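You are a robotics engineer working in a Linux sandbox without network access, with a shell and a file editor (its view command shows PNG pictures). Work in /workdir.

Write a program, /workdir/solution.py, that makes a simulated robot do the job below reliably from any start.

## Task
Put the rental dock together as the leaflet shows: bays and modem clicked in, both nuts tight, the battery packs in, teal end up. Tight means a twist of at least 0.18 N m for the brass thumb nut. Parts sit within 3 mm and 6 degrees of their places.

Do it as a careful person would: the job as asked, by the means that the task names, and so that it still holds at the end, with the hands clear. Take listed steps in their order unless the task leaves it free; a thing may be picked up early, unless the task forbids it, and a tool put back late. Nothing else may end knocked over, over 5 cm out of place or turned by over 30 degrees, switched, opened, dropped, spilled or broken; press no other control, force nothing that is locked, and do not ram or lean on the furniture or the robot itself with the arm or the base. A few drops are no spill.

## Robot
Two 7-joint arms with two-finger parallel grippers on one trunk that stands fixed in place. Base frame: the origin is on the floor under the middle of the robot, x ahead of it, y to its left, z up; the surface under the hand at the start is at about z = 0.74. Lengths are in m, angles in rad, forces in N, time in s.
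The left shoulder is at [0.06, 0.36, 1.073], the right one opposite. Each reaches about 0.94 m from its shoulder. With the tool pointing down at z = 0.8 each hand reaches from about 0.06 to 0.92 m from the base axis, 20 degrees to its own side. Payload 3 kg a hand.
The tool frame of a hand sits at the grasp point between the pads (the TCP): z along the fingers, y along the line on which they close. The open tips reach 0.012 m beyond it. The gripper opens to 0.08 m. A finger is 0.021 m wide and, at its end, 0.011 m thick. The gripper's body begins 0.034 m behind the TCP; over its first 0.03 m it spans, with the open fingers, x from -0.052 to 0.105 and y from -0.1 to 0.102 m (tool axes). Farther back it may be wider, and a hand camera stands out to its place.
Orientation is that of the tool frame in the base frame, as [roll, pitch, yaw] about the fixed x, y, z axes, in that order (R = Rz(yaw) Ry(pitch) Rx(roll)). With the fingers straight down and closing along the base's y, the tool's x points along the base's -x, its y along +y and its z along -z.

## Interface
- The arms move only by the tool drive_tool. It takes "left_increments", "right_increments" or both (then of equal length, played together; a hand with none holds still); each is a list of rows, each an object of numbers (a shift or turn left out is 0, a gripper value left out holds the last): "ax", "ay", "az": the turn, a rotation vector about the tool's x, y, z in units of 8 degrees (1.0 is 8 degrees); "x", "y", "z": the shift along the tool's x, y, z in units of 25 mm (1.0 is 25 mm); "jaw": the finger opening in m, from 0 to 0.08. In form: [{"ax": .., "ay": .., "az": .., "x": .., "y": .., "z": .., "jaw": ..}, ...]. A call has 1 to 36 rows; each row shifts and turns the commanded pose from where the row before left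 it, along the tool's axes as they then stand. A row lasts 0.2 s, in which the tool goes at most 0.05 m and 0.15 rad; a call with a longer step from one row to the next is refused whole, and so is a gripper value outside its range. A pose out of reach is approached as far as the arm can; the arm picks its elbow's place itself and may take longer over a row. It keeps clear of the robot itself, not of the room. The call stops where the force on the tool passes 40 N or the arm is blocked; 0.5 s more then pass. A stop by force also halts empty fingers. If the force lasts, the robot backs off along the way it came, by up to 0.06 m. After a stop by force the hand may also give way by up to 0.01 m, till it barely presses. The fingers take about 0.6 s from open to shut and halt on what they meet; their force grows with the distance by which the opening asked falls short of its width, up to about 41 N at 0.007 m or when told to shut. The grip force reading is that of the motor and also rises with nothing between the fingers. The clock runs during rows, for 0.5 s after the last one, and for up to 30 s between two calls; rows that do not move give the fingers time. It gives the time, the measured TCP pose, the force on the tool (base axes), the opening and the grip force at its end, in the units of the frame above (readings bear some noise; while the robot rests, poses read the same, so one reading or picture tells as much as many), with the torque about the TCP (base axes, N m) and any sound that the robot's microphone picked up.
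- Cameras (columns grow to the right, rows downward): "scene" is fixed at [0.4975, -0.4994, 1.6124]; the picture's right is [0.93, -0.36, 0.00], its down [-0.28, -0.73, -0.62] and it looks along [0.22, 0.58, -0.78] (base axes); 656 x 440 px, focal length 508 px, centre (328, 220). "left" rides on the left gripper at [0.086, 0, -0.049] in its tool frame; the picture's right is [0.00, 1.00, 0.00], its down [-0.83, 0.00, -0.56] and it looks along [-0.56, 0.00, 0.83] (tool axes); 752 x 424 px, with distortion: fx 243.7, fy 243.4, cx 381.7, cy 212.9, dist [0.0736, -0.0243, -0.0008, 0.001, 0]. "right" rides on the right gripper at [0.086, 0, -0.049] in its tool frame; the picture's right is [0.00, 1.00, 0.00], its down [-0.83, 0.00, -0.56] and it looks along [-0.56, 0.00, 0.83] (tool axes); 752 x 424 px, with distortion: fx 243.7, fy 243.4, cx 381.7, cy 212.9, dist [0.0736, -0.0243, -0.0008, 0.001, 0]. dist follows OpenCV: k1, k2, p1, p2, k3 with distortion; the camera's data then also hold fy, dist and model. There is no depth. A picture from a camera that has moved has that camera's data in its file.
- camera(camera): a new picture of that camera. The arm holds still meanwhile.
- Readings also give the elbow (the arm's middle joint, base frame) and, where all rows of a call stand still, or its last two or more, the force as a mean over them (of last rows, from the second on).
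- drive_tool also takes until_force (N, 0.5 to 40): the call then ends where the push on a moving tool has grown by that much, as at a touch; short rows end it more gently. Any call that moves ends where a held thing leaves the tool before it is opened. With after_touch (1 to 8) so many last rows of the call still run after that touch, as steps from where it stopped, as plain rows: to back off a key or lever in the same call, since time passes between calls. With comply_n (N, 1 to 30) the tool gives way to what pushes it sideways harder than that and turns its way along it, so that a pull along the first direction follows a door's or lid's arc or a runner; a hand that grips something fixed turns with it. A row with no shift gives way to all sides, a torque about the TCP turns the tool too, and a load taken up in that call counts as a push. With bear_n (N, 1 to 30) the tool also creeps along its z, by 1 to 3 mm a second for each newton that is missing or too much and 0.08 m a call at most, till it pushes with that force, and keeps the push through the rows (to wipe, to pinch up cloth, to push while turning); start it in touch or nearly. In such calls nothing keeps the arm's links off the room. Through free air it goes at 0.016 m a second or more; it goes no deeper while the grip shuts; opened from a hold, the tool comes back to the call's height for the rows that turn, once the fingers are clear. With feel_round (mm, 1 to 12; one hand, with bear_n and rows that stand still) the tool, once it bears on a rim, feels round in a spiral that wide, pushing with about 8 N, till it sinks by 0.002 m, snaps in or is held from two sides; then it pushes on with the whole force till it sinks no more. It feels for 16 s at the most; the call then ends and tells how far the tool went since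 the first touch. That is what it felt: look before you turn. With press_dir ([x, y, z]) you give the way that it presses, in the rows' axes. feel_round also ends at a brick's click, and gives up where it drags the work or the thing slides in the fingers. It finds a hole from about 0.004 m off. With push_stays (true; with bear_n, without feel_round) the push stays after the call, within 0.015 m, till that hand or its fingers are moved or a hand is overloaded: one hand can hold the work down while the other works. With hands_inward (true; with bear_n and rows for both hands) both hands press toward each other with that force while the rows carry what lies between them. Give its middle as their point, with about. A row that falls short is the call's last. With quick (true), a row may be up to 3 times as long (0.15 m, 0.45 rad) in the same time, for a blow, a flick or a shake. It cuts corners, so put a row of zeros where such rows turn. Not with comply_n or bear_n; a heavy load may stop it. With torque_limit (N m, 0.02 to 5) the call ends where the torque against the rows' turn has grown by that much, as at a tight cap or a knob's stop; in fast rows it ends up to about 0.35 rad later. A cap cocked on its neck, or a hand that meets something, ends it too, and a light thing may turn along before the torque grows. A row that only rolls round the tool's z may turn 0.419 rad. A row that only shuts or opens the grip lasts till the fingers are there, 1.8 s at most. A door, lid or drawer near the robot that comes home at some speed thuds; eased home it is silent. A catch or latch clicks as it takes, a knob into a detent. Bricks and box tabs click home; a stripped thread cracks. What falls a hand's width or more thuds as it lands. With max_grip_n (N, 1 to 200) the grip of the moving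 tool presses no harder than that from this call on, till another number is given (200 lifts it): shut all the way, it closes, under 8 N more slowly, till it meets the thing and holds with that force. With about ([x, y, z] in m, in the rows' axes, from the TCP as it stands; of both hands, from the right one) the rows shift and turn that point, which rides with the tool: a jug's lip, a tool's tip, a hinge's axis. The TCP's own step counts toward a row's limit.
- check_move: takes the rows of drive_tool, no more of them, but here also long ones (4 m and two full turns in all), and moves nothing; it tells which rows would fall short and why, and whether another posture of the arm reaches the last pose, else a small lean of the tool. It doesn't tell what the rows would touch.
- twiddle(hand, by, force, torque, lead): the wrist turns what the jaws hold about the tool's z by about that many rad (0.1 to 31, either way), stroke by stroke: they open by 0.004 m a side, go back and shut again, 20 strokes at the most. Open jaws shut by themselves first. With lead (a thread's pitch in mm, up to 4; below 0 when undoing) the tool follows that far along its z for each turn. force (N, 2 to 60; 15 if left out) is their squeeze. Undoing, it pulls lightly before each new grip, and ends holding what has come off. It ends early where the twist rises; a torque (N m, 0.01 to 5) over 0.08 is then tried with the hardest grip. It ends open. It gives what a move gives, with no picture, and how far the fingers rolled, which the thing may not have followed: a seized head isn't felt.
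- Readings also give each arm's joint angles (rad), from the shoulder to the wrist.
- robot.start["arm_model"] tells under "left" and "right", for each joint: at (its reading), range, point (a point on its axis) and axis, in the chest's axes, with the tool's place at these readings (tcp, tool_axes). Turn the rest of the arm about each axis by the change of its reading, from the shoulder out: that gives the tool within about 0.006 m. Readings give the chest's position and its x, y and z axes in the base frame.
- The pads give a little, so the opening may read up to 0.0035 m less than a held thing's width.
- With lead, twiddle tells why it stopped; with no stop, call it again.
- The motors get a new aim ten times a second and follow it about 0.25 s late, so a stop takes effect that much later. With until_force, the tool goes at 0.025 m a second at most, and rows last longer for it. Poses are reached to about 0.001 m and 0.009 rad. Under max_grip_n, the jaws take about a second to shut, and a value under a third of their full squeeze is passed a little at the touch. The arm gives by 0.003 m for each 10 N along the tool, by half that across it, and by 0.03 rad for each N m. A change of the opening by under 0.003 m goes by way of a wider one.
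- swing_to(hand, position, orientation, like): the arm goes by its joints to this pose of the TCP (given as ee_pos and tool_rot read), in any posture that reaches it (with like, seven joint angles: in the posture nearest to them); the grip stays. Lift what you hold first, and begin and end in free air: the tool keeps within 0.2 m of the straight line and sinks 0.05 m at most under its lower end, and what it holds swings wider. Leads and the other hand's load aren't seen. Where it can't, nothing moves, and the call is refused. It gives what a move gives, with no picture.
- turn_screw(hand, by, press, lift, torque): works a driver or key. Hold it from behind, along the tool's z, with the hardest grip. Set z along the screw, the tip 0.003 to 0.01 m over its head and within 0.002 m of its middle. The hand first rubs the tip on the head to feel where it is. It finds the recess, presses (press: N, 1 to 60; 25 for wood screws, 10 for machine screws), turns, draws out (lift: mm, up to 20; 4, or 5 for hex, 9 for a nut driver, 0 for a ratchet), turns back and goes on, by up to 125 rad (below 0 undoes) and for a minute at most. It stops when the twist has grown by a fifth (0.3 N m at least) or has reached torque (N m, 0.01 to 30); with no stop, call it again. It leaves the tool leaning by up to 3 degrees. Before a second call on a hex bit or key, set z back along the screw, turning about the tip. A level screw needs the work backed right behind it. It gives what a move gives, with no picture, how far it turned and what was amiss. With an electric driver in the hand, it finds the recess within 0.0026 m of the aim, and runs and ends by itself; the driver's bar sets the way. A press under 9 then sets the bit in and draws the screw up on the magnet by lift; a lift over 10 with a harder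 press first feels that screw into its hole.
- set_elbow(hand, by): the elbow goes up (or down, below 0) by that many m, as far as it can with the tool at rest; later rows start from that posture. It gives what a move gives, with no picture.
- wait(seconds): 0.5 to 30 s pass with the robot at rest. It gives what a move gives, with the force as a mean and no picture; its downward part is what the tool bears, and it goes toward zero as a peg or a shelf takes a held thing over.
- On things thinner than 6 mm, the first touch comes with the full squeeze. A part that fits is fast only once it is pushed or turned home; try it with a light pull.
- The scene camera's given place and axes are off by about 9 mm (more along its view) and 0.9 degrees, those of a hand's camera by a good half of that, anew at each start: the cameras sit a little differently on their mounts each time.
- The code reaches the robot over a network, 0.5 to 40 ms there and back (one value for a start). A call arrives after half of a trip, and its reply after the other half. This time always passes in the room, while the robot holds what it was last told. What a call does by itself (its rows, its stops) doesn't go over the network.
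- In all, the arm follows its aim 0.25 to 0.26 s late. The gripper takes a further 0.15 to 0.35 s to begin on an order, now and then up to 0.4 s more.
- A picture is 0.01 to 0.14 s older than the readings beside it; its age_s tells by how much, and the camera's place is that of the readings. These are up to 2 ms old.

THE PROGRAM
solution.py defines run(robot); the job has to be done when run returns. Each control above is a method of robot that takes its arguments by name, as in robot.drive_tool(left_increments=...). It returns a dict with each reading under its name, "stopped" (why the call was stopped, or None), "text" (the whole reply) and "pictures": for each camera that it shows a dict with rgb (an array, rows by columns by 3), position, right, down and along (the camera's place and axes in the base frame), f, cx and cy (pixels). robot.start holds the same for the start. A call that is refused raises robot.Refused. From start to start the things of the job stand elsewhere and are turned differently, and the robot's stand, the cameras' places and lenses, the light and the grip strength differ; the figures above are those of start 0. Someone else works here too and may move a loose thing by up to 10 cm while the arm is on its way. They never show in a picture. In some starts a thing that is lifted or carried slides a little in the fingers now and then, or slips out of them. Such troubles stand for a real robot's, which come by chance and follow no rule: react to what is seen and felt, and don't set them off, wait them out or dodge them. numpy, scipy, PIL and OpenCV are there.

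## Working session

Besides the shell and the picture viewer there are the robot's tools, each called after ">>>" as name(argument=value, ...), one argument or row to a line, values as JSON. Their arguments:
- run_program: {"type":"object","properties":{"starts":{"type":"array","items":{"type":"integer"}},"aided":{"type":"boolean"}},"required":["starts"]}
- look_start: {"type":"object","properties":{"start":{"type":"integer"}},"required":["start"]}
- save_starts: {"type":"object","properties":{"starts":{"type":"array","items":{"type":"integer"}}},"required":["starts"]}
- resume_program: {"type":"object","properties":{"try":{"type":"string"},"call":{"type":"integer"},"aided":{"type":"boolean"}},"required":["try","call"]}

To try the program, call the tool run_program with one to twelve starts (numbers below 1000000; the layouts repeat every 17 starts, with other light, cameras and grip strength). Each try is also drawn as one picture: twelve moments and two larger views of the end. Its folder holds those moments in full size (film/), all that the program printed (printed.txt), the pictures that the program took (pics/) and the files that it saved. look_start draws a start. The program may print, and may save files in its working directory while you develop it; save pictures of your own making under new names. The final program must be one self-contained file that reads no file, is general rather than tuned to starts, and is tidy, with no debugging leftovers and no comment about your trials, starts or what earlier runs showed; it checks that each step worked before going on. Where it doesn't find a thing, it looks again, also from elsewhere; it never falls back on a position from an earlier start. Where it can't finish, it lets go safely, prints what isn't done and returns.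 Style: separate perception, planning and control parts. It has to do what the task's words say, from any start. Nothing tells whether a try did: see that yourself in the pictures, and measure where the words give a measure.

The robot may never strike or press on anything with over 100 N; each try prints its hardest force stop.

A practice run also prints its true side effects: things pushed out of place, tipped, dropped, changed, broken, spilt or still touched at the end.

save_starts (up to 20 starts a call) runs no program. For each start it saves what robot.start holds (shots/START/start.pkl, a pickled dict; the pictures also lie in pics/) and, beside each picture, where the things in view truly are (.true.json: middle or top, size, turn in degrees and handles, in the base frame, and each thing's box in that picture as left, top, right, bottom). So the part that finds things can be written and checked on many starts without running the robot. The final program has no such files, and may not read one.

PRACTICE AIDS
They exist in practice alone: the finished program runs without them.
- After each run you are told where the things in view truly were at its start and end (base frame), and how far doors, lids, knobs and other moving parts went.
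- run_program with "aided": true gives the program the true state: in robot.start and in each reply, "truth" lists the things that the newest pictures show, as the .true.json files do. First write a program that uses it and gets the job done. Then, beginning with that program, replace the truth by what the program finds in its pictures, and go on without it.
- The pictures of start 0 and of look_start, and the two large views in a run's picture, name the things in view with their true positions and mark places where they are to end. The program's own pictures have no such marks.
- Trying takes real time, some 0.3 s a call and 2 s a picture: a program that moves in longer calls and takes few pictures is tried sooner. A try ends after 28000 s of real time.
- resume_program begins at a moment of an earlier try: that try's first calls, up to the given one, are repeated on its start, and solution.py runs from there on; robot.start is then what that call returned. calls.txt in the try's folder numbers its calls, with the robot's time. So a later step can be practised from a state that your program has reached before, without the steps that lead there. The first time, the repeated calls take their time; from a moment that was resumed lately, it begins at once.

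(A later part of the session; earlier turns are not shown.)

```bash
cd /workdir && python - <<'E'
import numpy as np
# end positions in mm as reported for each try: cover, sign, packs, bays, nuts; and the case's start
D={111:((650,-40),(649,-40),[(697,-41)],[(636,4),(634,-40),(635,-86)],[(635,-40),(635,5),(634,-86)],[(634,-135),(636,55)]),
112:((650,60),(655,70),[(704,69)],[(639,114),(639,69),(639,23)],[(639,114),(638,24),(639,69)],[(638,-26),(640,164)]),
113:((650,-40),(650,-36),[(698,-37)],[(635,9),(635,-37),(634,-83)],[(634,-36),(634,-82),(634,9)],[(634,59),(634,-131)]),
114:((700,-40),(701,-41),[(750,-40)],[(685,4),(686,-41),(686,-86)],[(686,-86),(686,4),(686,-41)],[(686,-136),(686,54)]),
115:((650,-40),(653,-41),[(702,-41)],[(638,3),(639,-40),(638,-87)],[(637,-86),(638,4),(638,-41)],[(639,54),(637,-136)]),
116:((650,-40),(652,-39),[(700,-36)],[(635,6),(637,-39),(640,-85)],[(635,6),(637,-39),(640,-84)],[(631,56),(643,-134)]),
117:((650,-90),(648,-90),[(696,-91)],[(634,-44),(633,-88),(631,-134)],[(632,-134),(633,-89),(634,-44)],[(631,-184),(634,6)]),
118:((650,-40),(649,-35),[(697,-35)],[(634,8),(634,-37),(632,-81)],[(633,-36),(633,-81),(633,9)],[(633,-131),(633,59)]),
119:((650,60),(653,61),[(701,61)],[(638,104),(638,60),(638,13)],[(638,105),(638,60),(638,15)],[(638,-35),(638,155)]),
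120:((650,-40),(653,-39),[(700,-39)],[(638,6),(637,-40),(638,-85)],[(638,-84),(638,-39),(638,6)],[(638,-134),(637,56)]),
121:((700,-90),(701,-90),[(749,-91)],[(687,-46),(686,-90),(687,-137)],[(687,-45),(687,-90),(687,-136)],[(687,5),(686,-185)]),
122:((650,-40),(652,-40),[(700,-41)],[(638,5),(638,-40),(638,-85)],[(637,-85),(637,5),(637,-40)],[(637,-135),(637,55)])}
for s,(c0,c,sg,p,b,n) in D.items():
    n=np.array(sorted(n,key=lambda q:q[1]),float); y=(n[1]-n[0])/np.linalg.norm(n[1]-n[0]); x=np.array([y[1],-y[0]]); o=n.mean(0)+15*x
    f=lambda pts,pl:max(min(np.linalg.norm(np.array([(np.array(q)-o)@x,(np.array(q)-o)@y])-t) for t in pl) for q in pts)
    B=[(-15,45),(-15,0),(-15,-45)]
    print(s,'cover %.1f sign %.1f packs %.1f bays %.1f | case moved %.0f mm %.1f deg'%(f([c],[(0,0)]),f(sg,[(48,0)]),f(p,B),f(b,B),np.linalg.norm(o-c0),np.degrees(np.arctan2(x[1],x[0]))))
E
```

```text
111 cover 1.0 sign 1.1 packs 1.1 bays 1.1 | case moved 0 mm -0.6 deg
112 cover 1.5 sign 2.1 packs 1.1 bays 0.5 | case moved 10 mm -0.6 deg
113 cover 1.0 sign 1.4 packs 2.0 bays 1.0 | case moved 4 mm -0.0 deg
114 cover 0.0 sign 1.4 packs 1.0 bays 0.0 | case moved 1 mm -0.0 deg
115 cover 0.2 sign 1.2 packs 1.4 bays 0.5 | case moved 3 mm -0.6 deg
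116 cover 0.9 sign 1.0 packs 1.1 bays 0.8 | case moved 3 mm 3.6 deg
117 cover 0.9 sign 1.1 packs 1.1 bays 0.8 | case moved 3 mm -0.9 deg
118 cover 1.4 sign 1.4 packs 1.4 bays 0.0 | case moved 4 mm -0.0 deg
119 cover 1.0 sign 1.0 packs 2.0 bays 0.0 | case moved 3 mm -0.0 deg
120 cover 0.5 sign 0.6 packs 1.1 bays 0.7 | case moved 3 mm 0.3 deg
121 cover 0.5 sign 0.8 packs 2.1 bays 1.2 | case moved 2 mm -0.3 deg
122 cover 0.0 sign 1.0 packs 1.0 bays 0.0 | case moved 2 mm -0.0 deg
```

```bash
cd /workdir && python - <<'E'
import cv2,numpy as np
tiles=[]
for s in range(111,123):
    im=cv2.imread(f'runs/043_start{s}/film.png'); row=[]
    for part in (im[600:,:640],im[600:,640:]):
        b,g,r=part.astype(int).transpose(2,0,1); ys,xs=np.nonzero((r>200)&(b>200)&(g<90))
        cx,cy=((xs.min()+xs.max())//2,(ys.min()+ys.max())//2) if len(xs) else (320,200)
        x0,y0=int(np.clip(cx-90,0,460)),int(np.clip(cy-75,0,250))
        row.append(cv2.resize(part[y0:y0+150,x0:x0+180],None,fx=2.2,fy=2.2,interpolation=cv2.INTER_CUBIC))
    t=np.hstack(row); cv2.putText(t,str(s),(5,25),0,0.9,(255,255,255),2); tiles.append(t)
for k in (0,1):
    T=tiles[6*k:6*k+6]; cv2.imwrite(f'tmp/ends43_{k}.png',np.vstack([np.hstack(T[i:i+2]) for i in (0,2,4)]))
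T=[]
for s in range(111,123):
    t=cv2.resize(cv2.imread(f'runs/043_start{s}/film.png')[400:600,960:1280],None,fx=1.6,fy=1.6,interpolation=cv2.INTER_CUBIC)
    cv2.putText(t,str(s),(440,25),0,0.9,(0,255,255),2); T.append(t)
cv2.imwrite('tmp/ends43_last.png',np.vstack([np.hstack(T[i:i+3]) for i in range(0,12,3)]))
E
```

```text
(no output)
```

View /workdir/tmp/ends43_0.png

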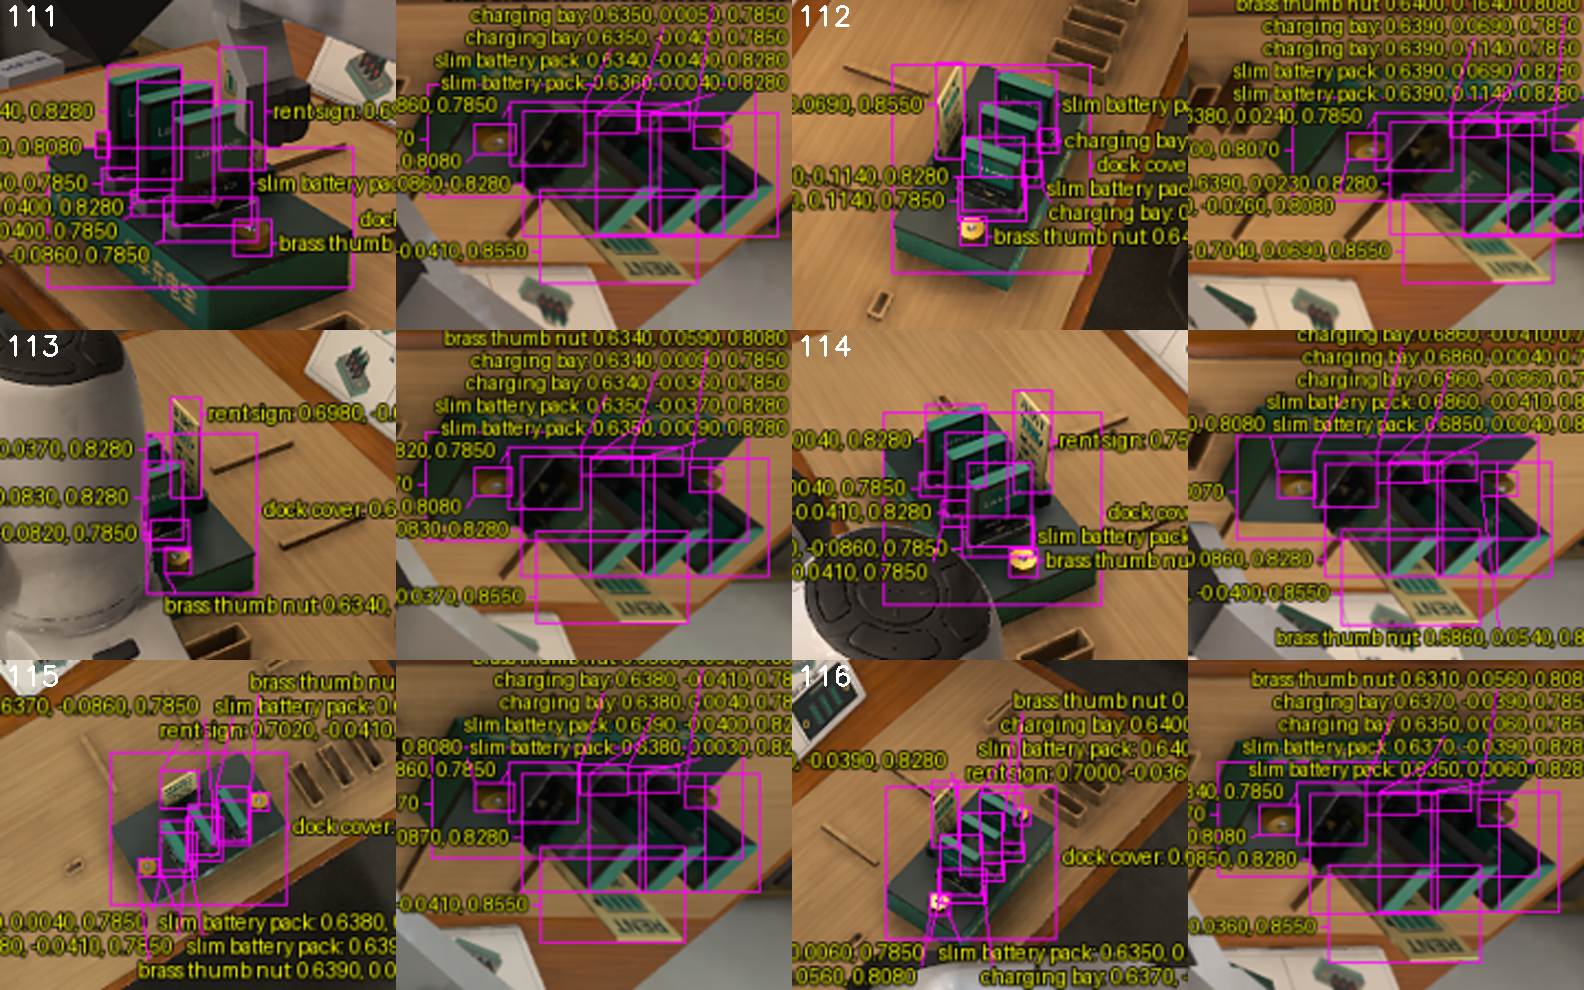

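View /workdir/tmp/ends43_1.png

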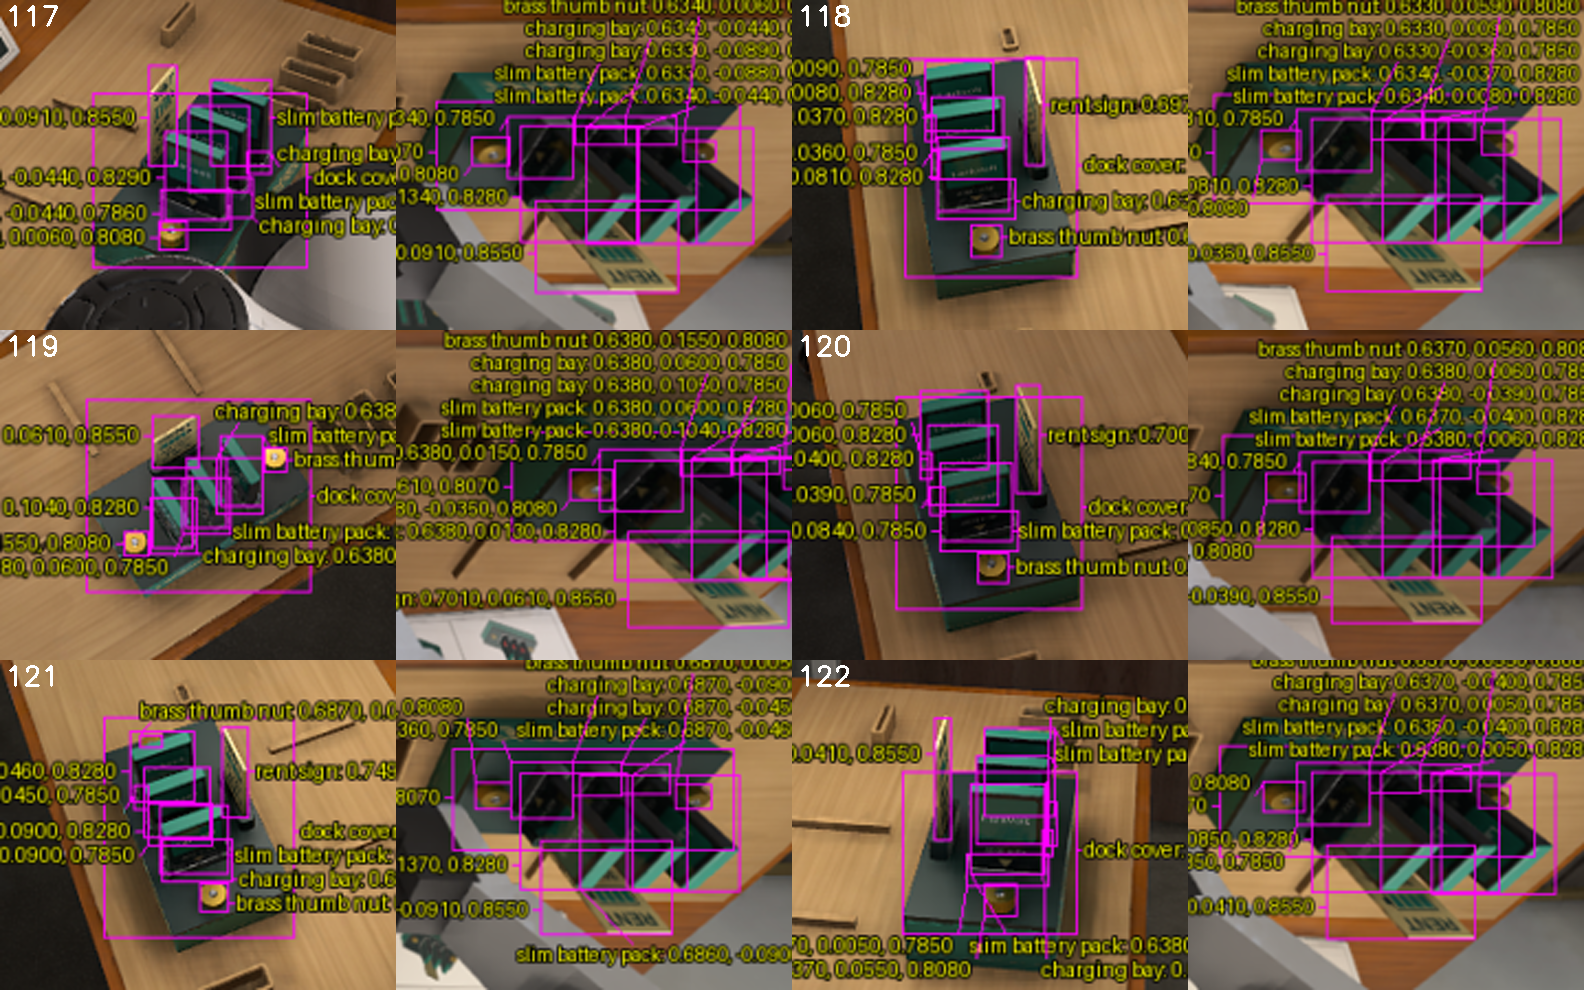

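View /workdir/tmp/ends43_last.png

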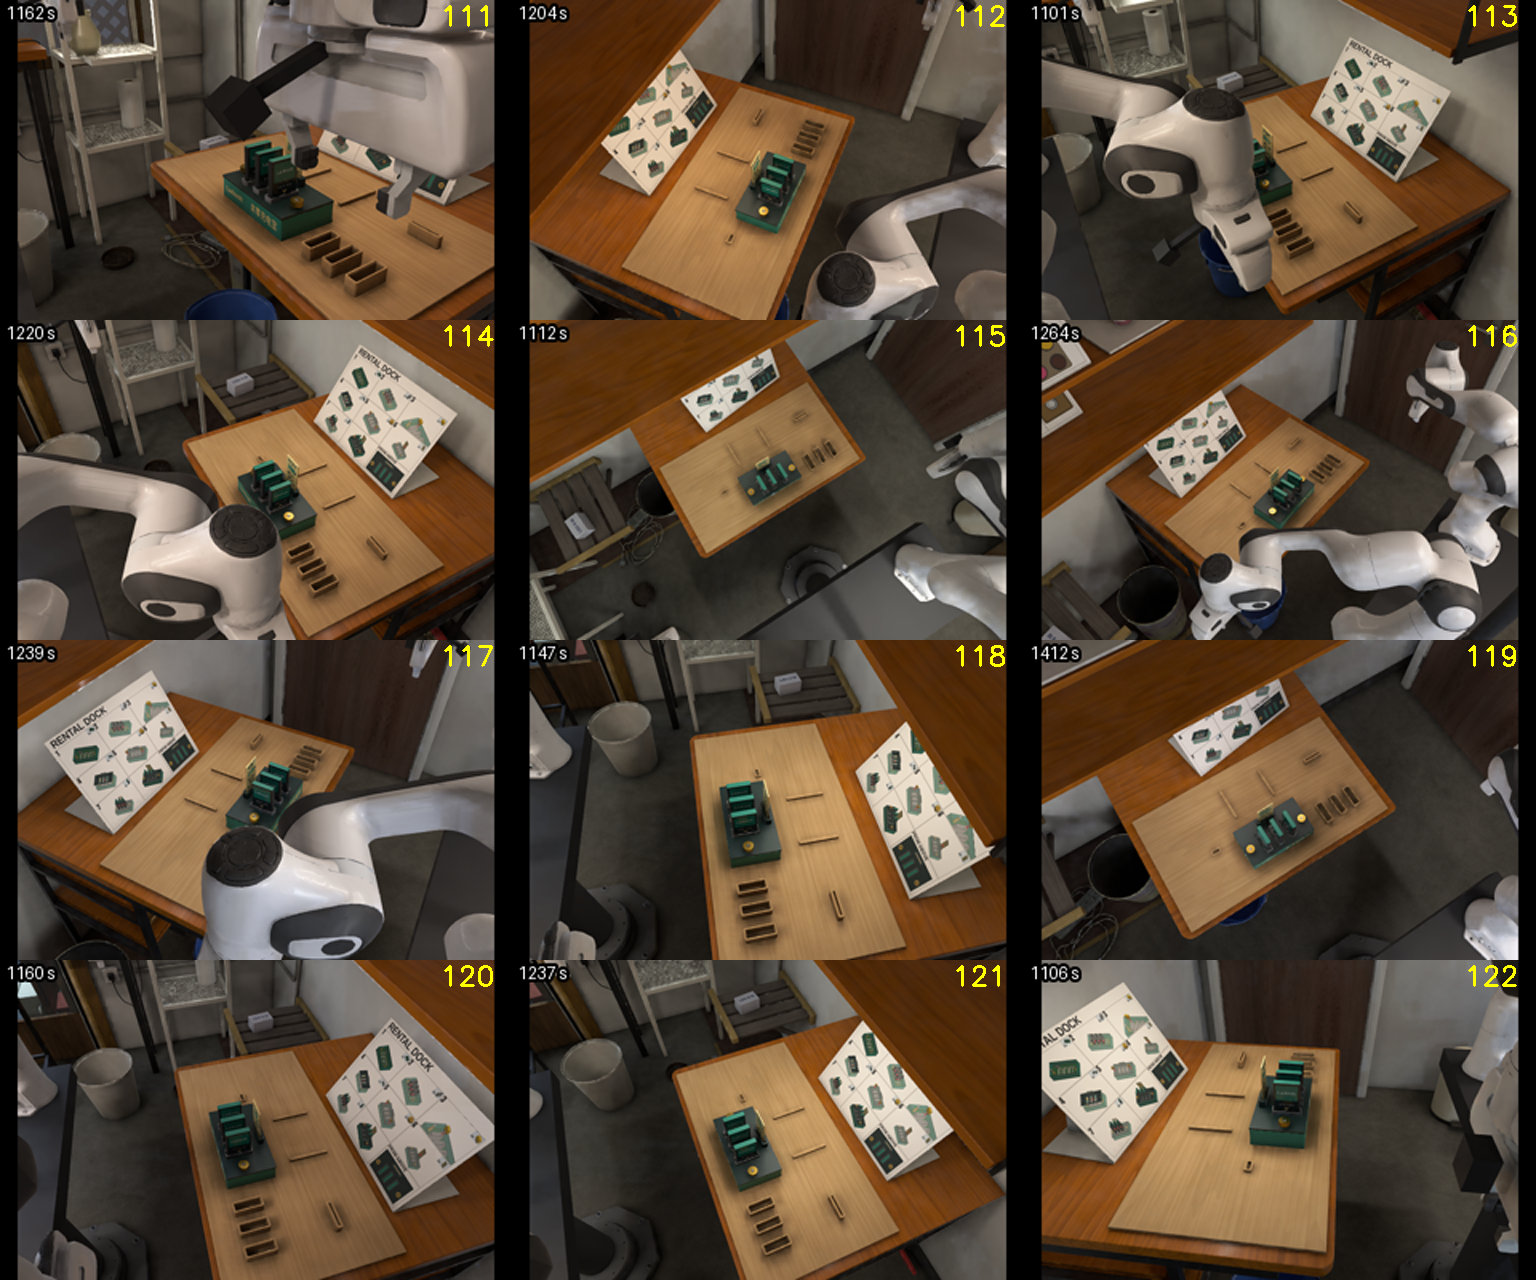

